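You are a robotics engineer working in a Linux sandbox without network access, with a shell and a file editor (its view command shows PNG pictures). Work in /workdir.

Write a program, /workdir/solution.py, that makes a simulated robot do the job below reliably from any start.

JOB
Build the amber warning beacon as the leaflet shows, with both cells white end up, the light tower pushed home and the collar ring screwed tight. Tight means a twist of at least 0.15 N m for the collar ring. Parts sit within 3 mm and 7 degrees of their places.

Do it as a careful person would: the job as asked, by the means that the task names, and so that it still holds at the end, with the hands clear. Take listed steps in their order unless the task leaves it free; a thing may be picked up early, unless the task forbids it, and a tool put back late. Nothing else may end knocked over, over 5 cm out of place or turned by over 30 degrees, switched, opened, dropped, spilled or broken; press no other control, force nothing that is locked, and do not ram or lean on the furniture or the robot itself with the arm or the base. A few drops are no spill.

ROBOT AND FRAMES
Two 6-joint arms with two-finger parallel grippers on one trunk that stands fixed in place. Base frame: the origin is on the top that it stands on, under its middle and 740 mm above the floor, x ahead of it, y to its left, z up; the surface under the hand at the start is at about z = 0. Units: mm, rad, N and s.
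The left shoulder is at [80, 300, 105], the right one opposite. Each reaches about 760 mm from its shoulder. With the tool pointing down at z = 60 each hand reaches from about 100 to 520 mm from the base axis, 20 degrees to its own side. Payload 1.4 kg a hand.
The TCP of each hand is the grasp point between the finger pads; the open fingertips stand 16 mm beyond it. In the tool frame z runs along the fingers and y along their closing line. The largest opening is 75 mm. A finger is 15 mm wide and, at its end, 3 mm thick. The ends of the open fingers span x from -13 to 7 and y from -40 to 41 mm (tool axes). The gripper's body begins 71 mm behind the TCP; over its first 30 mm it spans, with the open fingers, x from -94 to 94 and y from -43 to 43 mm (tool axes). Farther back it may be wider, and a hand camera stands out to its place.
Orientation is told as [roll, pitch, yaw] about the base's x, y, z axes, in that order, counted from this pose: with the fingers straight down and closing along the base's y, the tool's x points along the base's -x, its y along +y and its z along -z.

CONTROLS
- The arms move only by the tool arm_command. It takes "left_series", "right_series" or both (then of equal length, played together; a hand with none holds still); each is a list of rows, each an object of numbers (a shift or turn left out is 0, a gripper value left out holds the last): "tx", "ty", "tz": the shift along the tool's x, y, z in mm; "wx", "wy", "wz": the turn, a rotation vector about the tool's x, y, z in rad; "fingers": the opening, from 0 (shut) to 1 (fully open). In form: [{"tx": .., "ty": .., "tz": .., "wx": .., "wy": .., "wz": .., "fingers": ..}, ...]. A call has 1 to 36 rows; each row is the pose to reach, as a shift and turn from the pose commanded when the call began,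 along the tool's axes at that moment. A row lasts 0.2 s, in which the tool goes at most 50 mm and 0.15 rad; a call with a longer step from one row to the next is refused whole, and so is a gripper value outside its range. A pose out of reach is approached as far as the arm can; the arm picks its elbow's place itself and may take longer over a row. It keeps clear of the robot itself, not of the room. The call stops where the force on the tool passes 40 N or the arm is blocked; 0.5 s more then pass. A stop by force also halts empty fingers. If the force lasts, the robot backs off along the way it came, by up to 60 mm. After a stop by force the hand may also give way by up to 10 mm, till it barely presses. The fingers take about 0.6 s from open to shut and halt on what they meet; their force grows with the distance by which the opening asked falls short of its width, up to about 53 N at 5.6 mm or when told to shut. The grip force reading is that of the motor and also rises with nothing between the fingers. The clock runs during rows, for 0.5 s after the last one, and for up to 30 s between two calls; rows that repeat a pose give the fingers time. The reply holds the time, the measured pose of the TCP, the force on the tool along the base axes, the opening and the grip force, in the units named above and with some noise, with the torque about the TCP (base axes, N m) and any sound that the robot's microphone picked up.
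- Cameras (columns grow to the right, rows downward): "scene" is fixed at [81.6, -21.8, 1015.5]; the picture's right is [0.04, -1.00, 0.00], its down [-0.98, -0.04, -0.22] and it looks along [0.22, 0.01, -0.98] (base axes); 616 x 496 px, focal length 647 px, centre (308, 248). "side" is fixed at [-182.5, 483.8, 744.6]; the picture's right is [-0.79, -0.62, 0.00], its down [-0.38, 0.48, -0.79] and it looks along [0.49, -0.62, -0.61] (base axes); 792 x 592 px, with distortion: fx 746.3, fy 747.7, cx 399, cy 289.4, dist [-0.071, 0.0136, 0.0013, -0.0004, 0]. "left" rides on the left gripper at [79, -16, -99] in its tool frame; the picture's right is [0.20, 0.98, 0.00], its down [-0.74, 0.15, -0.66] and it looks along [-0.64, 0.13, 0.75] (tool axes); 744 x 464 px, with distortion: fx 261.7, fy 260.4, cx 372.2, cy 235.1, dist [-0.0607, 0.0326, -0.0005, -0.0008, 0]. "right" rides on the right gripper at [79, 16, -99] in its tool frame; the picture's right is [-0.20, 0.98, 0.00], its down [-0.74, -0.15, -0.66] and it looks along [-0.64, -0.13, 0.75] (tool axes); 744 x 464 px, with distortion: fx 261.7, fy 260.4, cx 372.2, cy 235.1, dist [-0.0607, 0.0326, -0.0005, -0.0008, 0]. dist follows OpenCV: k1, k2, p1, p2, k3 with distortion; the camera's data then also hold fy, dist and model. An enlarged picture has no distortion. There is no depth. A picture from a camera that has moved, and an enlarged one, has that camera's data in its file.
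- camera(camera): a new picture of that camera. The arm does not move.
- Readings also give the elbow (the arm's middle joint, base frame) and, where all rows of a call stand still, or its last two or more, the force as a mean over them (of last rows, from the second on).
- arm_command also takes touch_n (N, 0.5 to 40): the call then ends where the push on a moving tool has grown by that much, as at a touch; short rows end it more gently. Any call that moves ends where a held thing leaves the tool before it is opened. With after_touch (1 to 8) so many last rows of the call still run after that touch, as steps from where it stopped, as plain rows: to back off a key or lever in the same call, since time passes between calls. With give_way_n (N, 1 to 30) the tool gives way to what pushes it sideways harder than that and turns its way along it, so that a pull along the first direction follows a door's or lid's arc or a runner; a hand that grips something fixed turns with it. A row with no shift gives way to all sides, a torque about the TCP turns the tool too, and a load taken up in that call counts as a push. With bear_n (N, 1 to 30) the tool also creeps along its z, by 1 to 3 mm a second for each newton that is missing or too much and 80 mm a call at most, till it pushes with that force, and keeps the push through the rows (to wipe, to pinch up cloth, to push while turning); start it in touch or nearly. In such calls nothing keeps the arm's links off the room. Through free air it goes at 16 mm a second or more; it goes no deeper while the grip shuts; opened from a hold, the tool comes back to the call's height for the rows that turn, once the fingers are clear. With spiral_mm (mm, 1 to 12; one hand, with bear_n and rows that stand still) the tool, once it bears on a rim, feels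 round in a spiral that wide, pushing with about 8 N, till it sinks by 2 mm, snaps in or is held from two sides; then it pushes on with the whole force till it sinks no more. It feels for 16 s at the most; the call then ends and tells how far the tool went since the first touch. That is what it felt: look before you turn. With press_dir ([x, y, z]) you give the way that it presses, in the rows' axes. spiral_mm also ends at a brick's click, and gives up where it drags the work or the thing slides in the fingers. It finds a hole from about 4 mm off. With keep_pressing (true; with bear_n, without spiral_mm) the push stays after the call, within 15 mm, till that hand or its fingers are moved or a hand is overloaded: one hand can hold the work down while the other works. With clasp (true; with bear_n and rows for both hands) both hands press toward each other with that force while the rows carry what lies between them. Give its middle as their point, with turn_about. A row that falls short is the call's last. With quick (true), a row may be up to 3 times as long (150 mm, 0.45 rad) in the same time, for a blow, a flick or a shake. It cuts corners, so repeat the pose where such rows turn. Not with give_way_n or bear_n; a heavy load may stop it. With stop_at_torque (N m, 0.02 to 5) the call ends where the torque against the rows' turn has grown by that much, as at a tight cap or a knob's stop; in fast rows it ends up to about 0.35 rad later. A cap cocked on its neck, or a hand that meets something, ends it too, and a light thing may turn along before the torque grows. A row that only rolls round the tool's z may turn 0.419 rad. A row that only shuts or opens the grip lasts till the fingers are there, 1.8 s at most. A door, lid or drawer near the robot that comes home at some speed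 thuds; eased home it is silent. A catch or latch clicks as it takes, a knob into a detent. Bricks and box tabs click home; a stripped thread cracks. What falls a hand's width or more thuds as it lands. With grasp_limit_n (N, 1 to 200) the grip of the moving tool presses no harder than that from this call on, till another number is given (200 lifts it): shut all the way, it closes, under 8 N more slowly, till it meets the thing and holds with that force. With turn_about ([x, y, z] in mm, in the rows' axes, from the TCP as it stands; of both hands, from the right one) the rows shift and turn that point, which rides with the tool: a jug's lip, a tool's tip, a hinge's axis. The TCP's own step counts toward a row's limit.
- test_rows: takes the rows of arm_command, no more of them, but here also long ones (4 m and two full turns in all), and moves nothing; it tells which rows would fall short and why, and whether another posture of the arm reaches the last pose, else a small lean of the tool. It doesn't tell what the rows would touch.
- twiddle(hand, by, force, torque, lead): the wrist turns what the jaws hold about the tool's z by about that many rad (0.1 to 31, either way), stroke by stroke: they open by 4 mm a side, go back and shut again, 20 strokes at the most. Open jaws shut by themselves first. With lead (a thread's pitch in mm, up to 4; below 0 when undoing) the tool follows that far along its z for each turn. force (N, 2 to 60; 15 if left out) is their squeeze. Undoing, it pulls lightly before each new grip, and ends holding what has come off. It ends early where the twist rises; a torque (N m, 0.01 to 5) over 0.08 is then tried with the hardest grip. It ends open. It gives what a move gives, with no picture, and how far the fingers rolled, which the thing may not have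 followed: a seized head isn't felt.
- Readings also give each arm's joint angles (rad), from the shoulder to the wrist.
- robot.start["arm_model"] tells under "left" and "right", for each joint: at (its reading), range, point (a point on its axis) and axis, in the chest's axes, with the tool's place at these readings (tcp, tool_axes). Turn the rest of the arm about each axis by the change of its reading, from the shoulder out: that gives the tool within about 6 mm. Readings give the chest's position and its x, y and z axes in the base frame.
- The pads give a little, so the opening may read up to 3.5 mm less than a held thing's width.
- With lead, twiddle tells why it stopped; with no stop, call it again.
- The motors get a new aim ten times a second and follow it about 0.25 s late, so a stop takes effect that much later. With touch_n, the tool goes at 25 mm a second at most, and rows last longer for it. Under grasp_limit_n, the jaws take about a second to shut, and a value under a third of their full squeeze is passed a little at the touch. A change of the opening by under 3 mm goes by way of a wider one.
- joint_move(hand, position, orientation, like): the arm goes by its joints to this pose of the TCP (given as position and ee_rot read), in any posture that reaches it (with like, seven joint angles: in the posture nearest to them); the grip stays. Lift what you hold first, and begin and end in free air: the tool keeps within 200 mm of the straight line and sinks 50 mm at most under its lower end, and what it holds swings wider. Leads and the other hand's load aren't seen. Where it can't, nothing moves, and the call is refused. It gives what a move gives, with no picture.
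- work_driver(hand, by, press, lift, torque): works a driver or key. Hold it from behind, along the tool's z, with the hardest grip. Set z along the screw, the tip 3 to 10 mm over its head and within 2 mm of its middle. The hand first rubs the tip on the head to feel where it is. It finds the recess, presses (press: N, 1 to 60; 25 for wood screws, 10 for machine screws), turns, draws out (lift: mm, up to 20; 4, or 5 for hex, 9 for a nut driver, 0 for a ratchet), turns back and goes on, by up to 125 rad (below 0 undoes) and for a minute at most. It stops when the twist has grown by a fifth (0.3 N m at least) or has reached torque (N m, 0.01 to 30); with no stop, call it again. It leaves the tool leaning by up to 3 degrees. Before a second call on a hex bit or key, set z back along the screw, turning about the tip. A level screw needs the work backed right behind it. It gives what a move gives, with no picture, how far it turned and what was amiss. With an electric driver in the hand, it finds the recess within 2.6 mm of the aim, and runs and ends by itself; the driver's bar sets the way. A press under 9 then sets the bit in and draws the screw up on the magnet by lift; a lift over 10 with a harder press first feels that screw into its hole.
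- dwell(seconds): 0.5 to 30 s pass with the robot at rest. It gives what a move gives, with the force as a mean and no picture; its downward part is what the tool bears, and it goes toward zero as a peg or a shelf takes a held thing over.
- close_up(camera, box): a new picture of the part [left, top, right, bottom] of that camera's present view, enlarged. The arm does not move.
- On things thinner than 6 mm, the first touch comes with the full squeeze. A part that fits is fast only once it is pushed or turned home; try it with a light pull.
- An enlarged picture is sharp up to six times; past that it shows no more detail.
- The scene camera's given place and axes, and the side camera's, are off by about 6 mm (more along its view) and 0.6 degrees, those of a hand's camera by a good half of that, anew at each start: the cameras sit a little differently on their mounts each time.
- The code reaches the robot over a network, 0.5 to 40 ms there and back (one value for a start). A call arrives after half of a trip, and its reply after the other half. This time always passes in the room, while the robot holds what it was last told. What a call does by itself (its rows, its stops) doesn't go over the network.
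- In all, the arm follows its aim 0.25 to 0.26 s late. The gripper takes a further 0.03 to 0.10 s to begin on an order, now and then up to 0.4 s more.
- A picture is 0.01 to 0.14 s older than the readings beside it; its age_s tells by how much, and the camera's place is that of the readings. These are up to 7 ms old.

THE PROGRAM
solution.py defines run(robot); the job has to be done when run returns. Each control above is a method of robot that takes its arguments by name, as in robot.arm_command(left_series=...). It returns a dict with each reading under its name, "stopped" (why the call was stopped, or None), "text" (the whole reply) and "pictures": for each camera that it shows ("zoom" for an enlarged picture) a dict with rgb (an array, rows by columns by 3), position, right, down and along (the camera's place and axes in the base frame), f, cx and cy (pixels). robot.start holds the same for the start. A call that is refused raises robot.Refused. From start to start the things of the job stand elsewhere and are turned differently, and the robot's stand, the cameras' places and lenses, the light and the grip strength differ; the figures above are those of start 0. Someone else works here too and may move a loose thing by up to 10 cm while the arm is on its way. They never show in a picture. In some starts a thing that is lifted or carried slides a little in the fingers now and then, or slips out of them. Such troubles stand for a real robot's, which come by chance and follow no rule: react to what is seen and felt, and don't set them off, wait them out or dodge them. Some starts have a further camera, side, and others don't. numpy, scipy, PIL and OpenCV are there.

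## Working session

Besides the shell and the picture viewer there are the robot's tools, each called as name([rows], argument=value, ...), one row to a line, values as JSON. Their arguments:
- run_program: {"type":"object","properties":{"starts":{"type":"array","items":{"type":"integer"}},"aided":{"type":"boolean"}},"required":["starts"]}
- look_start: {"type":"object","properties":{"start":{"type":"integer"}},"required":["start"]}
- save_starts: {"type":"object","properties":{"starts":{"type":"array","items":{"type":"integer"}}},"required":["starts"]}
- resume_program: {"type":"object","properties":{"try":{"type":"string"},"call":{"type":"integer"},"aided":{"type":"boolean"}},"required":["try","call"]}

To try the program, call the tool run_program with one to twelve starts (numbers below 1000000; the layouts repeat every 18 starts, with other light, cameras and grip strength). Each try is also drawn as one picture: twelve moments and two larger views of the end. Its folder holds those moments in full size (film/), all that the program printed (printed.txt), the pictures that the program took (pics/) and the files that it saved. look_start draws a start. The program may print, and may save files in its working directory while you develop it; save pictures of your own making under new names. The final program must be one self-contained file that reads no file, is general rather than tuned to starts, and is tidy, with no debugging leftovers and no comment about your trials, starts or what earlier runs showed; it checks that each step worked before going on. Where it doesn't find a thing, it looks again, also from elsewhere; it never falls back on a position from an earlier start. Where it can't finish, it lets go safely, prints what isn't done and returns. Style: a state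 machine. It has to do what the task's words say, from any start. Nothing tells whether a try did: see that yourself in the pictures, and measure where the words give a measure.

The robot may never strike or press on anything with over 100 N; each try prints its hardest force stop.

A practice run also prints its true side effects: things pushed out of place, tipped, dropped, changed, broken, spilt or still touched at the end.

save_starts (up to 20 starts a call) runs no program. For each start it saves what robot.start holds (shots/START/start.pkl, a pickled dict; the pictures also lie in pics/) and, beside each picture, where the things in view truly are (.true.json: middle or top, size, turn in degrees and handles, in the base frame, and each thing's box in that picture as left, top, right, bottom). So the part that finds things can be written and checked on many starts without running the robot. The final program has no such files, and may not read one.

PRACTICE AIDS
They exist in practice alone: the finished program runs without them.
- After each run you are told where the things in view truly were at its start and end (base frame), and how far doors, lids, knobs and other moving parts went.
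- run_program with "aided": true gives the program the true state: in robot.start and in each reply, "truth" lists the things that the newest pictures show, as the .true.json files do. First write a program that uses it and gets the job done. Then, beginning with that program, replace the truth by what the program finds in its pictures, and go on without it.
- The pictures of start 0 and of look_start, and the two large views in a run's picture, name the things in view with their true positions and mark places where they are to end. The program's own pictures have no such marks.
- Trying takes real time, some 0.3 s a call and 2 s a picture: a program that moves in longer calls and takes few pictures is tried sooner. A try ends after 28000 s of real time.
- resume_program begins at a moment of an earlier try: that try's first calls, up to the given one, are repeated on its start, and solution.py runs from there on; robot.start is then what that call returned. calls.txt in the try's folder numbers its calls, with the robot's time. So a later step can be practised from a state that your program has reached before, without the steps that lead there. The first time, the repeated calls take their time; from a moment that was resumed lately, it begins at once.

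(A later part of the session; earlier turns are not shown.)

```bash
cd /workdir && cat src/70_job.py && cat src/40_world.py
```

```text
# ---------------------------------------------------------------- the job

EASY, PATIENCE, STAMINA = 2.8, 6, 30


class Job:
    """The state machine. Each state is a method that gives the next one; `decide` picks the step that is due."""

    def __init__(self, robot):
        self.hands = Hands(Link(robot))
        self.world, self.planner, self.base = self.hands.world, self.hands.planner, self.hands.base
        self.survey = Survey(self.hands.link, self.world)
        self.screwing = Screwing(self.hands, self.world.arms[0])
        self.sited = self.tight = False
        self.placed, self.setback, self.tries = None, None, 0
        self.visits, self.setbacks, self.stagings = (collections.Counter() for _ in range(3))

    def run(self):
        state = self.begin
        while state is not None:
            stage = len(self.waiting), state.__name__
            self.visits[stage] += 1
            if self.setbacks[stage] >= PATIENCE or (self.visits[stage] > STAMINA and state != self.decide):
                state = self.finish
            try:
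                state = state()
            except Setback as setback:
                print(f"{state.__name__}: {setback}")
                self.setback, state = setback, self.recover
                self.setbacks[stage] += 1

    @property
    def waiting(self):
        """The parts that are still to be fitted, in the leaflet's order."""
        return [part for part in self.world.parts if part.kind in SEAT_HEIGHTS and not part.fitted]

    @property
    def due(self):
        """The part whose turn it is; of the two cells, one that is at hand."""
        alike = [part for part in self.waiting if part.kind == self.waiting[0].kind]
        return min(alike, key=lambda part: (part.lost, part.parent is None), default=None)

    @property
    def holding(self):
        return next((arm for arm in self.world.arms if arm.held), None)

    def begin(self):
        for arm in self.world.arms:
            arm.find_fingers()
        self.survey.locate()
        self.world.park()
        return self.decide

    def decide(self):
        due, arm = self.due, self.holding
        if arm and not self.base.lost:
            return self.fit if arm.held is due and self.tries < 2 and not self.base.rough else self.set_aside
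        if not arm and any(part.rough and not part.lost for part in self.world.parts):
            return self.measure
        if self.base.lost or (due and due.lost):
            return self.search
        if self.placed:
            return self.check
        if due is None:
            return self.finish if self.tight else self.screw
        if not self.sited:
            return self.site
        return self.unseat if due.on_boss else self.fetch

    def search(self):
        self.survey.locate()
        for part in (self.base, self.due):
            if part and part.lost:
                self.survey.refuted.clear()
                raise Setback(f"the {part.kind} is nowhere to be seen")
        return self.decide

    def measure(self):
        """Looks from close by at one of the things that have only been seen from afar."""
        hand = self.world.arms[0].pose[:3, 3]
        part = min((part for part in self.world.parts if part.rough and not part.lost),
                   key=lambda part: (part is not self.base, norm(part.middle - hand)))
        try:
            self.hands.inspect(part)
        except Missing:
            self.survey.refuted.append((part.kind, part.middle))
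            raise
        if part.on_boss:
            self.survey.find_holder(part)
        return self.decide

    def site(self):
        """Sets the base where the hand can fit every part and turn the collar."""
        plan = None if self.world.part("tower").fitted else self.planner.site([p for p in self.waiting if not p.lost])
        if plan is None or self.carry_out(plan, self.base):
            self.sited = True
        return self.decide

    def unseat(self):
        """Moves the seal ring off its boss, to where it can be taken by its wall."""
        part = self.due
        plan = self.planner.unseating(part)
        if plan is None:
            self.sited = False
            raise Setback(f"no way to take the {part.kind} off its boss")
        if plan.arm.calibrated:
            self.hands.unseat(plan.arm, part, plan.grasp, plan.spot)
        else:
            self.hands.calibrate(plan.arm, part)
        return self.decide

    def fetch(self):
        """Takes the part that is due; if it cannot go to its seat as it lies, it is laid down better first."""
        part = self.due
        cost, plan = self.planner.direct(part)
        if cost > EASY and (plan is None or self.stagings[part] < 1):
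            plan = self.planner.staged(part) or plan
        if plan is None or self.stagings[part] > PATIENCE:
            self.sited = False
            raise Setback(f"no way to take the {part.kind} to its place")
        if self.carry_out(plan, part) and plan.spot is not None:
            self.stagings[part] += 1
        return self.decide

    def carry_out(self, plan, part):
        """Takes a part as planned, and lays it down if the plan says so. An arm is calibrated before its first use."""
        if not plan.arm.calibrated:
            self.hands.calibrate(plan.arm, part)
            return False
        self.tries = 0
        self.survey.refuted.clear()
        self.hands.pick(plan.arm, part, plan.grasp)
        if plan.spot is not None:
            self.hands.put_down(plan.arm, plan.spot)
        return True

    def set_aside(self):
        arm = self.holding
        self.sited &= arm.held is not self.base
        self.hands.put_down(arm, self.planner.aside(arm, arm.held))
        return self.decide

    def fit(self):
        hands, arm = self.hands, self.holding
        part = arm.held
        self.tries += 1
        cost, part.seat, release = self.planner.best_seat(arm, part, inverse(part.local), arm.opening, gap=0.4)
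        if cost == np.inf:
            return self.set_aside
        hands.insert(arm, part, release)
        home = part.kind != "tower" or hands.plug(arm, part)
        if part.kind == "collar":
            hands.set_on_thread(arm, part)
        hands.release(arm, HANDLING[part.kind].clear)
        part.ride(self.base, self.base.pose @ part.seat)
        self.placed = part
        hands.withdraw(arm)
        return self.check if home and part.kind != "seal" else self.settle

    def settle(self):
        """Presses the tower home, or centres the seal ring so that it drops onto its shoulder."""
        self.tries += 1
        if self.placed.kind == "tower":
            self.hands.press_on(self.world.arms[0], self.placed)
        else:
            self.hands.centre_seal(self.world.arms[0])
        return self.check

    def check(self):
        """Looks whether the part that was put in sits in its place. If it does not, the tower and the seal ring are
        settled again; any other part is taken again as it is."""
        part = self.placed
        base, pose = self.hands.inspect(self.base, part)
        error = twist_to(base @ part.seat, pose)
        part.fitted = norm(error[:2]) < 2.8 and -4 < error[2] < 2.2 and norm(error[3:5]) < 7 * DEG
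        if part.kind in ("tower", "seal") and not part.fitted and self.tries < PATIENCE:
            return self.settle
        self.placed = None
        if not part.fitted:
            part.local = inverse(base) @ pose
            raise Setback(f"the {part.kind} does not sit in its place")
        self.world.shunned.clear()
        return self.decide

    def screw(self):
        if not self.screwing.run_down():
            if self.screwing.turned > 10 * np.pi:
                raise Setback("the collar does not take the thread")
            self.screwing.height()
            return self.decide
        if self.screwing.height() > COLLAR_HOME + 2.5:
            self.screwing.back_off()
            raise Setback("the collar binds before it is home")
        return self.tighten

    def tighten(self):
        twist = self.screwing.tighten()
        self.tight = twist > TIGHT and abs(self.screwing.height() - COLLAR_HOME) < 2.5
        if twist > 2 * SNUG and not self.tight:
            raise Setback("the collar is not tight yet")
        return self.decide

    def recover(self):
        """Takes stock after a setback: what has left the hand, what has gone missing; then the hand is drawn clear."""
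        arm, missing, self.setback = self.holding, getattr(self.setback, "part", None), None
        self.world.shunned += [(arm, arm.joints) for arm in self.world.arms]
        if arm and not self.hands.holds(arm):
            self.dropped(arm, arm.held)
        elif missing and not carried_by(missing, self.world.arms):
            self.miss(missing)
        for arm in self.world.arms:
            self.hands.withdraw(arm)
        return self.decide

    def dropped(self, arm, part):
        """A part has left the hand. It is looked for in its seat if it was over that, or else on the table below."""
        self.hands.release(arm, HANDLING[part.kind].width + 4 - arm.opening)
        if part.seat is not None and norm(part.middle - self.base.middle) < 20:
            part.ride(self.base, self.base.pose @ part.seat)
            self.placed = part
        else:
            part.rest(posed(part.shape, POSTURES[part.kind][0], part.middle, yaw_of(part.pose)), ROUGH)
            self.sited &= part is not self.base

    def miss(self, part):
        """A part was not seen where it should be. First it is given a closer look, then it is searched for."""
        if part.fitted:
            part.fitted, self.placed = False, part
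            return
        lost = part.rough or part.parent is not None
        part.rest(part.pose, ROUGH)
        part.lost = lost
        self.sited &= part is not self.base
        self.placed = None if part is self.placed else self.placed

    def finish(self):
        """Lays down what is still held, takes the hands away, and tells how the job stands."""
        for step in (self.set_aside, self.recover, self.set_aside, self.recover, self.retreat):
            try:
                if self.holding or step == self.retreat:
                    step()
            except Setback as setback:
                print(setback)
        undone = [f"fitting the {part.kind}" for part in self.waiting] + ["tightening the collar"] * (not self.tight)
        print("Not done: " + ", ".join(undone) if undone else "The beacon is built.")

    def retreat(self):
        for arm in self.world.arms:
            self.hands.withdraw(arm)
        arm = self.world.arms[0]
        self.world.travel(arm, max((arm.lookout(*lookout) for lookout in LOOKOUTS),
                                   key=lambda q: self.world.room(arm, q, FULL_OPENING)))


def run(robot):
    Job(robot).run()
# ---------------------------------------------------------------- the table and what stands on it

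ROUGH = np.array([12.0, 12.0, 0.3, 0.004, 0.004, 1.5])
NUDGED = np.array([1.5, 1.5, 0.3, 0.004, 0.004, 0.04])
TRAVEL_HEIGHTS, AMPLE_ROOM, SCANT_ROOM = (50, 85, 110, 135, 170), 20.0, 9.0
FOOT_PLATE = Box((-48, -102, 0), (28, 102, 8))


class Obstacle:
    """Something to keep away from; `margin` allows for how roughly its place is known."""

    def __init__(self, solids, pose=np.eye(4), margin=0.0):
        self.shape, self.pose, self.margin, self.parent = Shape([], solids), pose, margin, None


class Part:
    """A thing of the job. It rests somewhere (`mark`), or it rides at `local` on a hand or on the base."""

    def __init__(self, kind):
        self.kind, self.shape = kind, SHAPES[kind]
        self.seat, self.fitted = None, False
        self.rest(frame(-1000 * UP), ROUGH)
        self.lost = True

    def rest(self, pose, spread):
        self.mark, self.parent, self.local, self.margin, self.lost = Landmark(pose, spread), None, None, spread[0], False

    def ride(self, parent, pose):
        self.mark, self.parent, self.local, self.margin = None, parent, inverse(parent.pose) @ pose, 0.0

    @property
    def rough(self):
        """Whether it has not been seen from close by since it was found."""
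        return self.margin >= ROUGH[0]

    @property
    def middle(self):
        return middle_of(self.shape, self.pose)

    @property
    def pose(self):
        return self.mark.pose if self.parent is None else self.parent.pose @ self.local

    @property
    def points(self):
        return apply(self.pose, self.shape.cloud)

    @property
    def lying(self):
        return tilt_of(self.pose) > 1

    @property
    def on_boss(self):
        """Whether it is the seal ring as it comes, round the boss of its holder."""
        return self.kind == "seal" and self.parent is None and self.pose[2, 3] > HOLDER_TOP + 4


class World:
    """Knows what is where, and finds clear ways for the arms."""

    def __init__(self, arms):
        self.arms, self.obstacles, self.shunned = arms, [], []
        self.parts = [Part(kind) for kind in ("base", "cell", "cell", "board", "tower", "seal", "lens", "collar", "holder")]
        self.base, self.holder = self.parts[0], self.parts[-1]
        arms[0].idle = arms[0].lookout(0, 170)
        self.parked = {arm: arm.outline(arm.idle) for arm in arms}
        self.fixtures = [Obstacle([Tube(52, 0, 45), Tube(42, 0, 110), Tube(25, 0, 600)])]
        self.fixtures += [Obstacle([PEDESTAL, FOOT_PLATE], frame(arm.foot * [1, 1, 0])) for arm in arms]

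    def part(self, kind):
        return next(part for part in self.parts if part.kind == kind)

    def figure(self, part):
        """The shape by which a part is recognised, with all that has been fitted to it."""
        riders = [other for other in self.parts if other.parent is part and other.fitted]
        edges = [Moved(edge, rider.local) for rider in riders for edge in rider.shape.edges]
        solids = [Moved(solid, rider.local) for rider in riders for solid in rider.shape.solids]
        return Shape(part.shape.edges + edges, part.shape.solids + solids, part.shape.period * (1 + (len(riders) == 1)))

    def around(self, part, place):
        """The other parts that are close to the vertical through a place."""
        return [other for other in self.parts
                if other is not part and np.linalg.norm((other.points - place)[:, :2], axis=1).min() < 85]

    def top(self, part):
        """The height of a part with all that rides on it."""
        return max(other.points[:, 2].max() for other in self.parts if carried_by(other, [part]))

    def hand(self, arm, q, opening, load=None):
        """The hand at these joint angles as spheres, with what it carries: a (shape, pose in the tool frame)."""
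        rows = hand_spheres(round(opening), arm.side)
        if load:
            cloud = apply(load[1], load[0].cloud)
            rows = np.vstack([rows, np.c_[cloud, np.zeros(len(cloud))]])
        return np.c_[apply(arm.pose_at(q), rows[:, :3]), rows[:, 3]]

    def room(self, arm, q, opening, load=None, skip=()):
        """The least gap between the arm at these joint angles and anything but the table and the parts in `skip`.
        One arm works at a time; the other waits in its idle posture."""
        hand, links = self.hand(arm, q, opening, load), arm.link_spheres(q)
        body = np.vstack([hand, links])
        gaps = [arm.own_gap(q, opening) - 12, arm.own_gap(q + arm.errors[:6], opening) - 6, lowest(links) - 15]
        skip = [*skip, arm]
        for thing in self.fixtures + self.obstacles + self.parts:
            if not carried_by(thing, skip):
                spheres = hand if thing in self.fixtures[1:] else body
                gaps.append(gap_to(spheres, thing.shape, thing.pose) - thing.margin)
        for other in self.arms:
            if other is not arm:
                gaps.append(sphere_gap(body[body[:, 3] > 0], self.parked[other]) - 25)
        return min(gaps)

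    def raised(self, arm, q, opening, load, height):
        """The posture with the hand lifted until all of it is `height` above the table."""
        low, high = np.minimum(arm.limits[:, 0] + 0.06, q), np.maximum(arm.limits[:, 1] - 0.06, q)
        for _ in range(30):
            if lowest(self.hand(arm, q, opening, load)) >= height:
                break
            higher = arm.solve(shifted(arm.chain(q)[0], 9 * UP))
            q = np.clip(q - [0, 0.025, 0, 0, 0, 0] if higher is None else higher, low, high)
        return q

    def ways(self, arm, goal, opening, load):
        """Lists of postures that lead to `goal`, each with the room that it should leave: over the top of the parts
        at first, then by ever wider detours."""
        start, chance = arm.joints, np.random.default_rng(0)
        if norm(arm.pose_at(goal)[:3, 3] - arm.pose[:3, 3]) < 60:
            yield [goal], AMPLE_ROOM
        heights = TRAVEL_HEIGHTS if load else TRAVEL_HEIGHTS[1:] + TRAVEL_HEIGHTS[:1]
        ends = [[self.raised(arm, q, opening, load, height) for q in (start, goal)] for height in heights]
        for room, (height, (a, b)) in itertools.product((AMPLE_ROOM, SCANT_ROOM), zip(heights, ends)):
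            count = int(np.abs(b - a).max() / 0.35) + 2
            yield [self.raised(arm, q, opening, load, height) for q in np.linspace(a, b, count)] + [goal], room
        ends.append([start, goal])
        for spread in np.linspace(0.1, 1.0, 400):
            a, b, height = chance.choice(ends)[0], chance.choice(ends)[1], chance.choice(TRAVEL_HEIGHTS[:2])
            detour = chance.normal(0, spread * np.array([0.3, 0.4, 0.5, 0.6, 0.5, 0.5]))
            vias = [np.clip(a + share * (b - a) + detour, *(arm.limits + [0.1, -0.1]).T)
                    for share in np.sort(chance.random(chance.integers(1, 3)))]
            if all(arm.solve(arm.chain(q)[0]) is not None and abs(q[4]) < 1.2 for q in vias):
                yield [a] + [self.raised(arm, q, opening, load, height) for q in vias] + [b, goal], SCANT_ROOM

    def route(self, arm, goal, opening):
        """Postures that lead to `goal` with room to spare."""
        start, load = arm.joints, arm.held and (arm.held.shape, arm.held.local)
        opening = max(opening, arm.opening)
        needed = [self.room(arm, q, opening, load) - 2 for q in (start, goal)]
        floor = min(AMPLE_ROOM, *(lowest(self.hand(arm, q, opening, load)) - 2 for q in (start, goal)))

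        def clear(q, room):
            gap = min(room, *(least + 2 * room * np.abs(q - end).max() for least, end in zip(needed, (start, goal))))
            return lowest(self.hand(arm, q, opening, load)) > floor and self.room(arm, q, opening, load) > gap

        for waypoints, room in self.ways(arm, goal, opening, load):
            legs = zip([start] + waypoints, waypoints)
            steps = np.vstack([np.linspace(a, b, int(np.abs(b - a).max() / 0.04) + 2)[1:] for a, b in legs])
            if all(clear(q, room) for offset in (4, 0, 2, 6, 1, 3, 5, 7) for q in steps[offset::8]):
                return waypoints
        self.shunned += [(arm, goal)] * 3
        raise Setback(f"no clear way for the {arm.side} arm")

    def travel(self, arm, goal, fingers=None):
        """Takes an arm to a pose, or to joint angles."""
        q = goal if goal.ndim == 1 else arm.joints_for(goal)
        if q is None:
            raise Setback(f"a pose is out of the {arm.side} arm's reach")
        for other in self.arms:
            if other is not arm and np.abs(other.joints - other.idle).max() > 0.1:
                self.travel(other, other.idle)
        waypoints = self.route(arm, q, fingers or 0)
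        kept = [b for a, b in zip([arm.joints] + waypoints, waypoints) if np.abs(b - a).max() > 1e-6]
        arm.sweep(kept or [q], fingers)

    def park(self):
        """Lets each arm wait as far to its own side as there is room for."""
        for arm, side in zip(self.arms[::-1], (1, -1)):
            postures = [arm.lookout(side * swing, 170) for swing in (30, 22, 15, 8)]
            idle = next((q for q in postures if self.room(arm, q, FULL_OPENING) > 15), arm.idle)
            if arm.side == "left":
                self.travel(arm, idle)
            arm.idle, self.parked[arm] = idle, arm.outline(idle)


def middle_of(shape, pose):
    """The point on the table under the middle of a thing."""
    return apply(pose, UP * (shape.cloud[:, 2].min() + shape.cloud[:, 2].max()) / 2) * [1, 1, 0]


def carried_by(thing, others):
    """Whether a thing is one of the others, or rides on one of them."""
    return thing in others or (getattr(thing, "parent", None) is not None and carried_by(thing.parent, others))


def gap_to(spheres, shape, pose):
    return float((shape.distance(apply(inverse(pose), spheres[:, :3])) - spheres[:, 3]).min())


def sphere_gap(some, others):
    return float((np.linalg.norm(some[:, None, :3] - others[:, :3], axis=-1) - some[:, None, 3] - others[:, 3]).min())


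def lowest(spheres):
    return float((spheres[:, 2] - spheres[:, 3]).min())
```

```bash
cd /workdir && cat src/00_head.py src/05_geom.py src/10_shapes.py src/12_parts.py src/20_vision.py
```

```text
"""Builds the amber warning beacon: cells, flasher board, light tower, seal ring, lens and collar ring.

Parts are found in the fixed cameras and then measured in enlarged hand-camera pictures by fitting their
outlines. The same pictures calibrate each arm, whose readings are some degrees off. A state machine takes the
leaflet's steps in order, looks at the result of each one, and repeats what did not work.
Units: mm, rad, N. Poses are 4 x 4 matrices in the base frame.
"""
import collections
import functools
import itertools

import cv2
import numpy as np
from scipy import ndimage

UP = np.array([0.0, 0.0, 1.0])
DEG = np.pi / 180


class Setback(Exception):
    """A step did not work out; the state machine looks again and decides what to repeat."""


class Missing(Setback):
    def __init__(self, part):
        super().__init__(f"the {part.kind} is not where it was expected")
        self.part = part


# ---------------------------------------------------------------- geometry

def rot(vector):
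    return cv2.Rodrigues(np.asarray(vector, float))[0]


def rotvec(matrix):
    return cv2.Rodrigues(np.ascontiguousarray(matrix[:3, :3]))[0].ravel()


def frame(position=(0, 0, 0), rotation=None):
    pose = np.eye(4)
    pose[:3, 3] = position
    if rotation is not None:
        pose[:3, :3] = rotation
    return pose


def upright(position, yaw=0.0):
    return frame(position, rot(UP * yaw))


def inverse(pose):
    return frame(-pose[:3, :3].T @ pose[:3, 3], pose[:3, :3].T)


def apply(pose, points):
    return np.asarray(points, float) @ pose[:3, :3].T + pose[:3, 3]


def shifted(pose, shift):
    return frame(pose[:3, 3] + shift, pose[:3, :3])


def nudged(pose, twist):
    """The pose shifted by twist[:3] and turned about its own origin by twist[3:], both in base axes."""
    return frame(pose[:3, 3] + twist[:3], rot(twist[3:]) @ pose[:3, :3])


def twist_to(start, end):
    return np.r_[end[:3, 3] - start[:3, 3], rotvec(end[:3, :3] @ start[:3, :3].T)]


def unit(vectors):
    vectors = np.asarray(vectors, float)
    return vectors / np.maximum(np.linalg.norm(vectors, axis=-1, keepdims=True), 1e-9)


def norm(vector):
    return float(np.linalg.norm(vector))


def wrapped(angle, period=2 * np.pi):
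    return (angle + period / 2) % period - period / 2


def yaw_of(pose):
    return float(np.arctan2(pose[1, 0] - pose[0, 1], pose[0, 0] + pose[1, 1]))


def tilt_of(pose):
    return float(np.arccos(np.clip(pose[2, 2], -1, 1)))


def first(items):
    return items[0]


def orthonormal(matrix):
    u, _, v = np.linalg.svd(matrix)
    return u @ v


# ---------------------------------------------------------------- shapes

# What tells the two sides of an edge apart: weights on the logarithms of red, green and blue.
CUES = {
    "dark": (-0.5, -0.5, -0.5),
    "faint": (-1.5, -1.5, -1.5),
    "light": (0.5, 0.5, 0.5),
    "white": (3.0, -2.0, 0.5),
    "yellow": (0.5, 0.5, -1.0),
    "blue": (-1.0, 0.0, 1.0),
    "red": (1.5, -1.5, 0.0),
    "amber": (1.5, -0.5, -1.0),
}
# From where an edge may count: ranges of the sine of the eye's elevation over it.
ALWAYS, ABOVE, BELOW, STEEP, ASLANT = (-1, 1), (0, 1), (-1, 0), (0.93, 1), (0, 0.93)
SIDES = {"in": (-1, 0), "out": (1, 0), "up": (0, 1), "down": (0, -1)}
CELL = 4.0
GRID = np.stack(np.meshgrid(np.arange(-60, 720, CELL), np.arange(-800, 700, CELL), [0.0], indexing="ij"), -1)[:, :, 0]


class Rim:
    """A level circle. Its cue colour lies to `side`; `arc` may keep only the half near to or far from the eye."""

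    def __init__(self, radius, z, cue, side="in", arc=None, at=(0, 0), seen=ALWAYS):
        self.radius, self.centre, self.cue, self.side, self.arc = radius, np.array([*at, z], float), cue, side, arc
        self.seen = seen
        self.count = int(np.clip(2 * np.pi * radius / 1.4, 16, 90))

    def sample(self, eye):
        angles = (np.arange(self.count) + 0.5) * 2 * np.pi / self.count
        radial = np.stack([np.cos(angles), np.sin(angles), 0 * angles], 1)
        points = self.centre + self.radius * radial
        facing = (unit((eye - points) * [1, 1, 0]) * radial).sum(1)
        keep = {None: np.ones(self.count, bool), "near": facing > 0.12, "far": facing < 0.0}[self.arc]
        keep &= self.seen[0] <= unit(eye - self.centre)[2] <= self.seen[1]
        outward, upward = SIDES[self.side]
        return points, np.cross(UP, radial), outward * radial + upward * UP, keep


class Flank:
    """The two outlines of an upright cylinder or cone, from (radius, z) `low` to `high`."""

    def __init__(self, low, high, cue, at=(0, 0)):
        self.low, self.high, self.cue, self.at = low, high, cue, np.array([*at, 0], float)
        self.count = int(np.clip(abs(high[1] - low[1]) / 1.4, 2, 24))

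    def sample(self, eye):
        (r0, z0), (r1, z1) = self.low, self.high
        slope = (r1 - r0) / (z1 - z0)
        away = eye - self.at
        cosine = (r0 + slope * (away[2] - z0)) / max(np.hypot(*away[:2]), 1e-6)
        angles = np.arctan2(away[1], away[0]) + np.repeat([-1, 1], self.count) * np.arccos(np.clip(cosine, -1, 1))
        radial = np.stack([np.cos(angles), np.sin(angles), 0 * angles], 1)
        heights = np.tile((np.arange(self.count) + 0.5) / self.count, 2)[:, None] * (z1 - z0)
        points = self.at + (r0 + slope * heights) * radial + (z0 + heights) * UP
        return points, unit(UP + slope * radial), -radial, np.full(len(points), abs(cosine) < 0.95)


class Line:
    """A straight edge with its cue colour toward `side`; it counts only where the eye sees the face `shown`
    and does not see the face `hidden` (both are outward normals)."""

    def __init__(self, start, end, cue, side, shown=None, hidden=None):
        self.start, self.end, self.side = np.array(start, float), np.array(end, float), np.array(side, float)
        self.cue, self.shown, self.hidden = cue, shown, hidden
        self.count = int(np.clip(norm(self.end - self.start) / 1.4, 2, 24))

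    def sample(self, eye):
        along = self.end - self.start
        points = self.start + (np.arange(self.count)[:, None] + 0.5) / self.count * along
        sight = unit(eye - self.start - along / 2)
        keep = ((self.shown is None or sight @ self.shown > 0.15)
                and (self.hidden is None or sight @ self.hidden < 0.02))
        ones = np.ones((self.count, 1))
        return points, ones * unit(along), ones * self.side, np.full(self.count, keep)


def outline(corners, cue, shown):
    """The edges of a flat polygon filled with the cue colour."""
    corners = np.array(corners, float)
    return [Line(a, b, cue, corners.mean(0) - (a + b) / 2, shown=np.array(shown, float))
            for a, b in zip(corners, np.roll(corners, -1, 0))]


def box_outline(low, high, cue):
    """The edges of a box, each counted where it parts a face that is seen from one that is not."""
    bounds, axes, edges = np.array([low, high], float), np.eye(3), []
    for face, other in itertools.permutations(range(3), 2):
        along = 3 - face - other
        for i, j in itertools.product((0, 1), repeat=2):
            ends = np.zeros((2, 3))
            ends[:, face], ends[:, other], ends[:, along] = bounds[i, face], bounds[j, other], bounds[:, along]
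            shown, hidden = (2 * i - 1) * axes[face], (2 * j - 1) * axes[other]
            edges.append(Line(*ends, cue, -hidden, shown, hidden))
    return edges


class Tube:
    """An upright solid of revolution with straight walls."""

    def __init__(self, radius, z0, z1, bore=0.0, at=(0, 0)):
        self.radius, self.z0, self.z1, self.bore, self.at = radius, z0, z1, bore, at

    def distance(self, points):
        r = np.hypot(points[..., 0] - self.at[0], points[..., 1] - self.at[1])
        sideways = np.maximum(r - self.radius, self.bore - r) if self.bore else r - self.radius
        return np.maximum(sideways, np.maximum(self.z0 - points[..., 2], points[..., 2] - self.z1))


class Box:
    def __init__(self, low, high):
        self.low, self.high = np.array(low, float), np.array(high, float)

    def distance(self, points):
        return np.maximum(self.low - points, points - self.high).max(-1)


class Relief:
    """What stands on the marked cells of the table's grid: up to `height`, leaning away from the free cells."""

    def __init__(self, marked, height, lean=0.0):
        self.gaps = CELL * (ndimage.distance_transform_edt(~marked) - ndimage.distance_transform_edt(marked))
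        self.height, self.lean = height, lean

    def distance(self, points):
        gaps, z = self.gaps[cells_at(points)], points[..., 2]
        return np.maximum(gaps * np.cos(self.lean) + z * np.sin(self.lean), z - self.height)


def cells_at(points):
    index = np.rint((points[..., :2] - GRID[0, 0, :2]) / CELL).astype(int)
    return tuple(np.moveaxis(np.clip(index, 0, np.array(GRID.shape[:2]) - 1), -1, 0))


class Moved:
    """An edge or a solid of one thing, at the pose that this has on another."""

    def __init__(self, item, pose):
        self.item, self.pose, self.cue = item, pose, getattr(item, "cue", None)

    def distance(self, points):
        return self.item.distance(apply(inverse(self.pose), points))

    def sample(self, eye):
        points, tangents, sides, keep = self.item.sample(apply(inverse(self.pose), eye))
        return apply(self.pose, points), tangents @ self.pose[:3, :3].T, sides @ self.pose[:3, :3].T, keep


class Shape:
    """The edges by which a thing is recognised, the solids that it fills, and the turn about its z after which
    it looks the same again (0 for a round thing)."""

    def __init__(self, edges, solids, period=0.0):
        self.edges, self.solids, self.period = edges, solids, period
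        if edges:
            samples = [edge.sample(np.array([300.0, 0, 300]))[0] for edge in edges]
            self.cues = np.concatenate([[list(CUES).index(edge.cue)] * len(points) for edge, points in zip(edges, samples)])
            self.cloud = np.vstack(samples)[::3]

    def distance(self, points):
        return np.min([solid.distance(points) for solid in self.solids], 0)

    def sample(self, eye):
        return [np.concatenate(column) for column in zip(*(edge.sample(eye) for edge in self.edges))]


# ---------------------------------------------------------------- the parts, each in its own frame (z up, 0 at its foot)

WELL_X, WELL_FLOOR, NECK_TOP = 9.2, 38.5, 53.3
POST_Y, POST_SHOULDER, POST_TIP = 14.4, 65.5, 74.0
SEAL_HEIGHT, SEAL_WALL, HOLDER_TOP = 3.5, 22.7, 16.0
SOCKET_TOP, TOWER_HALF, TOWER_HEIGHT, BLADE_LENGTH = 11.6, 6.3, 23.6, 8.1
SEAT_HEIGHTS = {"cell": WELL_FLOOR, "board": 66.0, "tower": 66.0 + SOCKET_TOP, "seal": 46.0, "lens": 50.0, "collar": 41.5}


def base_shape():
    edges = [Rim(29.75, 0, "dark", "up", "near"), Rim(29.75, 7.65, "dark", "in", "far"),
             Flank((29.75, 0), (29.75, 7.65), "dark"), Rim(27.2, 7.65, "yellow", "up", "near"),
             Flank((27.3, 15), (27.3, 32), "yellow"), Rim(24.65, 33, "yellow", "out", "near"),
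             Flank((24.9, 38), (24.9, 43), "dark"), Rim(24.8, 44, "dark", "in", "far"),
             Rim(20.05, NECK_TOP, "dark", "in", "far"), Rim(20.05, NECK_TOP, "faint", "down", "near")]
    solids = [Tube(29.75, 0, 7.65), Tube(27.2, 0, 32.7), Tube(24.65, 0, 44), Tube(20.05, 0, NECK_TOP - 0.8)]
    for k in (-1, 1):
        well, post = (k * WELL_X, 0), (0, k * POST_Y)
        edges += [Rim(8.5, NECK_TOP, "faint", "in", "near", well, seen=ASLANT),
                  Rim(8.15, NECK_TOP - 0.8, "faint", "in", "far", well, seen=ASLANT),
                  Rim(8.1, NECK_TOP, "light", "in", "near", well, seen=STEEP),
                  Flank((2.65, NECK_TOP), (2.65, POST_SHOULDER), "faint", post),
                  Flank((1.66, POST_SHOULDER), (1.66, 70.8), "dark", post),
                  Flank((1.66, 70.8), (0.4, POST_TIP), "dark", post)]
        solids += [Tube(2.65, 0, POST_SHOULDER, at=post), Tube(1.66, 0, 71, at=post), Tube(0.9, 0, POST_TIP, at=post)]
    return Shape(edges, solids, np.pi)


def cell_shape():
    return Shape([Rim(7.5, 0, "blue", "up", "near", seen=ABOVE), Flank((7.5, 0), (7.5, 18.1), "blue"),
                  Rim(7.75, 18.1, "blue", "down", "near"), Flank((7.75, 18.1), (7.75, 25.5), "white"),
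                  Rim(7.55, 25.5, "white", "in", "far"), Rim(4.32, 25.5, "dark"), Rim(3.03, 26.6, "dark", "out"),
                  Rim(7.5, 0, "blue", "in", "far"), Rim(7.65, 25.3, "white", "down", "near", seen=BELOW)],
                 [Tube(7.5, 0, 25.5), Tube(2.9, 0, 26.6)])


def board_shape():
    socket = (-8.48, -6.0, 1.3), (8.48, 6.0, SOCKET_TOP)
    edges = [Rim(18.55, 1.3, "white", "in", "far"), Rim(18.55, -0.2, "white", "up", "near")] + box_outline(*socket, "dark")
    for y in (-POST_Y, POST_Y):
        edges += [Rim(3.25, 1.3, "yellow", at=(0, y)), Rim(2.3, 1.3, "yellow", "out", at=(0, y))]
    return Shape(edges, [Tube(18.55, -0.3, 1.4), Box(*socket)], np.pi)


def tower_shape():
    """The foot of the tower is that of its white body; the blades reach below it."""
    body = (-TOWER_HALF, -TOWER_HALF, 0), (TOWER_HALF, TOWER_HALF, TOWER_HEIGHT)
    edges = box_outline(*body, "white")
    for quarter, z in itertools.product(range(4), (4.4, 11.8, 19.2)):
        turn = rot(UP * quarter * np.pi / 2)
        lamp = [(TOWER_HALF + 0.35, 2.57 * a, z + 2.57 * b) for a, b in ((-1, -1), (1, -1), (1, 1), (-1, 1))]
        edges += outline(lamp @ turn.T, "yellow", turn[:, 0])
    for x in (-3.35, 3.35):
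        edges += [Line((x + k * 1.52, 0, 0), (x + k * 1.52, 0, 2 - BLADE_LENGTH), "yellow", (-k, 0, 0)) for k in (-1, 1)]
        edges += [Line((x - 0.4, 0, -BLADE_LENGTH), (x + 0.4, 0, -BLADE_LENGTH), "yellow", UP)]
    return Shape(edges, [Box(*body)], np.pi)


def seal_shape():
    return Shape([Rim(24.65, 0, "red", "up", "near"), Rim(24.5, SEAL_HEIGHT, "red", "in", "far"),
                  Rim(20.6, SEAL_HEIGHT, "red", "out", "near"), Rim(20.9, SEAL_HEIGHT, "light", "out", "far")],
                 [Tube(24.65, 0, SEAL_HEIGHT, 20.6)])


def lens_shape():
    return Shape([Rim(24.6, 0, "amber", "up", "near"), Flank((22.2, 14), (21.25, 52), "amber"),
                  Rim(19.6, 58.7, "amber", "in", "far")],
                 [Tube(24.8, 0, 2.5), Tube(21.2, 0, 55), Tube(19.3, 0, 58.2), Tube(12, 0, 62)])


def collar_shape():
    return Shape([Rim(29.45, 0, "dark", "up", "near"), Flank((29.25, 2), (29.25, 17.5), "dark"),
                  Rim(28.25, 19.5, "dark", "in", "far"), Rim(23.05, 19.5, "dark", "out", "near"),
                  Rim(25.8, 0, "dark", "up", "far")],
                 [Tube(29.2, 0, 17, 26.0), Tube(28.2, 17, 19.5, 23.05)])


def holder_shape():
    """The pink slab on whose boss the seal ring comes; the boss is at its origin."""
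    slab = (-34, -36, 3), (110, 36, HOLDER_TOP)
    pockets = [Rim(8.1, HOLDER_TOP, "dark", at=(55.9, y)) for y in (-18, 18)]
    return Shape(box_outline(*slab, "red") + pockets, [Box((-36, -38, 0), (112, 38, 3)), Box(*slab), Tube(19.5, 0, 29.5)], 2 * np.pi)


def on_side(radius, roll=0.0):
    return frame(UP * radius, rot([np.pi / 2, 0, 0]) @ rot(UP * roll))


SHAPES = {"base": base_shape(), "cell": cell_shape(), "board": board_shape(), "tower": tower_shape(),
          "seal": seal_shape(), "lens": lens_shape(), "collar": collar_shape(), "holder": holder_shape()}
# The ways in which each thing may rest on the table.
POSTURES = {kind: [frame()] for kind in SHAPES}
POSTURES["cell"].append(on_side(7.5))
POSTURES["seal"] = [frame(UP * z) for z in (25, 0, HOLDER_TOP)]
POSTURES["tower"] = [on_side(6.65), on_side(6.65, np.pi / 2)]


# ---------------------------------------------------------------- pictures and fitting

RAY_STEPS = np.r_[np.arange(0.6, 6, 0.6), np.arange(6, 36, 1.2), np.arange(36, 108, 3.0), np.arange(108, 220, 6.0)]
TURN_STEP = 12 * DEG
CUE_WEIGHTS = np.array(list(CUES.values()), np.float32)


def camera_pose(picture):
    axes = np.array([picture["right"], picture["down"], picture["along"]], float).T
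    return frame(picture["position"], orthonormal(axes))


class View:
    """A picture with the pose of its camera and the things, as (shape, pose), that may hide others in it."""

    def __init__(self, picture, pose=None, screens=()):
        self.rgb = picture["rgb"].astype(np.float32)
        self.logs = np.log(cv2.GaussianBlur(self.rgb, (0, 0), 1.0) + 12)
        self.size = np.array(self.rgb.shape[1::-1])
        self.pose = camera_pose(picture) if pose is None else pose
        self.focal = np.array([picture["f"], picture.get("fy", picture["f"])], float)
        self.centre = np.array([picture["cx"], picture["cy"]], float) - 0.5
        self.dist = np.array(picture.get("dist", np.zeros(5)), float)
        self.screens = list(screens)

    @property
    def eye(self):
        return self.pose[:3, 3]

    def project(self, points):
        local = apply(inverse(self.pose), points)
        flat = np.clip(local[..., :2] / np.maximum(local[..., 2:], 1e-3), -3, 3)
        square = (flat ** 2).sum(-1, keepdims=True)
        return flat * (1 + self.dist[0] * square + self.dist[1] * square ** 2) * self.focal + self.centre

    def on_plane(self, pixels, z):
        seen = flat = (np.asarray(pixels, float) - self.centre) / self.focal
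        for _ in range(6):
            square = (flat ** 2).sum(-1, keepdims=True)
            flat = seen / (1 + self.dist[0] * square + self.dist[1] * square ** 2)
        rays = np.concatenate([flat, np.ones_like(flat[..., :1])], -1) @ self.pose[:3, :3].T
        return self.eye + rays * (z - self.eye[2]) / np.minimum(rays[..., 2:], -1e-3)

    def scale(self, point):
        """Pixels per mm at a point."""
        return self.focal[0] / max(apply(inverse(self.pose), point)[2], 1.0)

    def holds(self, pixels, margin=3):
        return ((pixels > margin) & (pixels < self.size - 1 - margin)).all(-1)

    def hidden(self, points, screens):
        rays = points[:, None] + RAY_STEPS[:, None] * unit(self.eye - points)[:, None]
        covered = np.zeros(len(points), bool)
        for shape, pose in screens:
            covered |= (shape.distance(apply(inverse(pose), rays)) < -0.12).any(1)
        return covered

    def read(self, image, pixels):
        pixels = pixels.astype(np.float32)
        return cv2.remap(image, pixels[..., 0], pixels[..., 1], cv2.INTER_LINEAR, borderMode=cv2.BORDER_REPLICATE)


class Trace:
    """The points of a shape's edges that a view shows, with their places and normals in the picture."""

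    def __init__(self, view, shape, pose, chosen=None):
        points, tangents, sides, keep = shape.sample(apply(inverse(pose), view.eye))
        points = apply(pose, points)
        if chosen is None:
            chosen = np.flatnonzero(keep)
            chosen = chosen[~view.hidden(points[chosen], [(shape, pose)] + view.screens)]
        self.chosen, self.points, self.cues = chosen, points[chosen], shape.cues[chosen]
        self.pixels = view.project(self.points)
        ahead = unit(view.project(self.points + 0.1 * tangents[chosen] @ pose[:3, :3].T) - self.pixels)
        inward = view.project(self.points + 0.1 * unit(sides[chosen]) @ pose[:3, :3].T) - self.pixels
        normals = ahead[:, ::-1] * [1, -1]
        self.normals = normals * np.sign((normals * inward).sum(1))[:, None]


def find_edges(view, trace, reach):
    """For each traced point: how far along its normal the picture's edge lies, and how strong that edge is."""
    half = int(np.ceil(reach)) + 4
    offsets = np.arange(-half, half + 1)
    along = trace.normals[:, ::-1] * [1, -1]
    pixels = trace.pixels[:, None] + offsets[:, None] * trace.normals[:, None]
    colours = np.mean([view.read(view.rgb, pixels + k * along[:, None]) for k in (-2, -1, 0, 1, 2)], 0)
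    signal = (np.log(colours + 12) * CUE_WEIGHTS[trace.cues][:, None]).sum(-1)
    rise = 3 * ndimage.gaussian_filter1d(signal, 1.2, axis=1, order=1, mode="nearest")
    peaks = (rise >= np.roll(rise, 1, 1)) & (rise >= np.roll(rise, -1, 1)) & (np.abs(offsets) <= half - 4)
    merit = np.where(peaks, np.tanh(rise / 0.4), -1) * np.exp(-(offsets / reach) ** 2)
    best, rows = merit.argmax(1).clip(4, 2 * half - 4), np.arange(len(merit))
    window = colours[rows[:, None], best[:, None] + np.arange(-4, 5)]
    step = window[:, 6] - window[:, 2]
    slopes = np.maximum((np.diff(window, axis=1) * step[:, None]).sum(-1), 0) ** 2
    slopes *= [0.2, 0.8, 1, 1, 1, 1, 0.8, 0.2]
    fine = (slopes * np.arange(-3.5, 4)).sum(1) / np.maximum(slopes.sum(1), 1e-6)
    strength = np.where(merit[rows, best] > 0, rise[rows, best], 0) * view.holds(trace.pixels)
    return offsets[best] + fine, strength


class Fit:
    """A fitted pose, the share of edge points that were met, and the pose's information matrix."""

    def __init__(self, pose, quality=0.0, count=0, information=None):
        self.pose, self.quality, self.count = pose, quality, count
        self.information = np.zeros((6, 6)) if information is None else information


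def fit(view, shape, pose, spread, reach=2.0):
    """Draws a shape's edges onto those of the picture. `spread` tells how well the pose is known: six
    deviations (shift and turn, base axes) or their covariance; `reach` is the first search range in mm."""
    spread = np.asarray(spread, float)
    prior = np.diag(1 / spread ** 2) if spread.ndim == 1 else np.linalg.inv(spread)
    if not shape.period:
        prior[3:, 3:] += 1e6 * np.outer(pose[:3, 2], pose[:3, 2])
    scale, start, chosen = view.scale(pose[:3, 3]), pose, None
    ranges = np.geomspace(max(reach * scale, 2.5), max(0.3 * scale, 2.0), 7)
    for turn, span in enumerate(ranges):
        trace = Trace(view, shape, pose, None if turn in (0, 3) else chosen)
        chosen = trace.chosen
        if len(chosen) < 8:
            return Fit(start)
        gaps, strength = find_edges(view, trace, span)
        arms = trace.points - pose[:3, 3]
        moves = [np.broadcast_to(axis, arms.shape) for axis in np.eye(3)] + [np.cross(axis, arms) for axis in np.eye(3)]
        jacobian = np.stack([((view.project(trace.points + 1e-3 * move) - trace.pixels) * trace.normals).sum(1) / 1e-3
                             for move in moves], 1)
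        trust = np.clip((strength - 0.05) / 0.25, 0, 1)
        twist, drift = np.zeros(6), twist_to(start, pose)
        for width in np.geomspace(span, max(span / 4, 0.9), 5):
            weights = trust / (1 + ((gaps - jacobian @ twist) / width) ** 2) ** 2 / (2 * width) ** 2
            information = (jacobian.T * weights) @ jacobian
            twist = np.linalg.solve(information + prior, (jacobian.T * weights) @ gaps - prior @ drift)
        pose = nudged(pose, twist)
    met = (np.abs(gaps - jacobian @ twist) < max(0.22 * scale, 1.2)) & (strength > 0.12)
    shown = view.holds(trace.pixels)
    return Fit(pose, met.sum() / max(shown.sum(), 0.5 * len(shown), 24), int(met.sum()), information)


def search(view, shape, pose, radius, grain=1.5):
    """Slides a shape over the picture, by up to `radius` mm on the level; gives the best few (score, pose)."""
    trace = Trace(view, shape, pose)
    if len(trace.chosen) < 8:
        return [(-1.0, pose)]
    centre = trace.points.mean(0)
    scale = view.scale(centre)
    gap = max(grain * scale * 0.8, 1.0)
    steps = np.arange(-np.ceil(radius / grain), np.ceil(radius / grain) + 1) * grain
    shifts = np.array([(x, y, 0) for x in steps for y in steps if np.hypot(x, y) <= radius + 1e-6])
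    slides = view.project(centre + shifts) - view.project(centre)
    some = slice(None, None, max(1, len(trace.chosen) // 110))
    pixels, normals = trace.pixels[some] + slides[:, None], gap * trace.normals[some]
    contrast = view.read(view.logs, pixels + normals) - view.read(view.logs, pixels - normals)
    scores = (np.tanh((contrast * CUE_WEIGHTS[trace.cues[some]]).sum(-1) / 0.5) * view.holds(pixels)).mean(1)
    peaks = []
    while len(peaks) < 3 and scores.max() > -1:
        best = shifts[scores.argmax()]
        peaks.append((float(scores.max()), shifted(pose, best)))
        scores[np.linalg.norm(shifts - best, axis=1) < 2.1 * grain] = -1
    return peaks


def find(view, shape, pose, doubt):
    """Searches for a shape as far from `pose` as the covariance `doubt` allows, and fits it."""
    radius = 3 * np.sqrt(max(doubt[0, 0], doubt[1, 1]))
    period = 2 * np.pi if tilt_of(pose) > 1 else shape.period
    counts = np.minimum([2, 2, 3] * np.sqrt(np.diag(doubt)[3:]), [0.5, 0.5, period / 2]) // TURN_STEP
    rolls, pitches, yaws = (np.arange(-count, count + 1) * TURN_STEP for count in counts)
    turns = {*itertools.product(rolls, pitches, [0.0]), *itertools.product([0.0], [0.0], yaws)}
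    guesses = [nudged(pose, np.r_[0, 0, 0, turn]) for turn in sorted(turns)]
    found = [peak for guess in guesses for peak in search(view, shape, guess, radius, np.clip(radius / 10, 0.8, 2.5))]
    guesses = [guess for _, guess in sorted(found, key=first, reverse=True)[:1 + int(min(radius / 4, 4))]] + [pose]
    guesses = [fit(view, shape, guess, doubt, np.clip(radius / 5, 1.5, 3)).pose for guess in guesses]
    return max((fit(view, shape, guess, doubt, 1.0) for guess in guesses), key=lambda result: result.quality)
```

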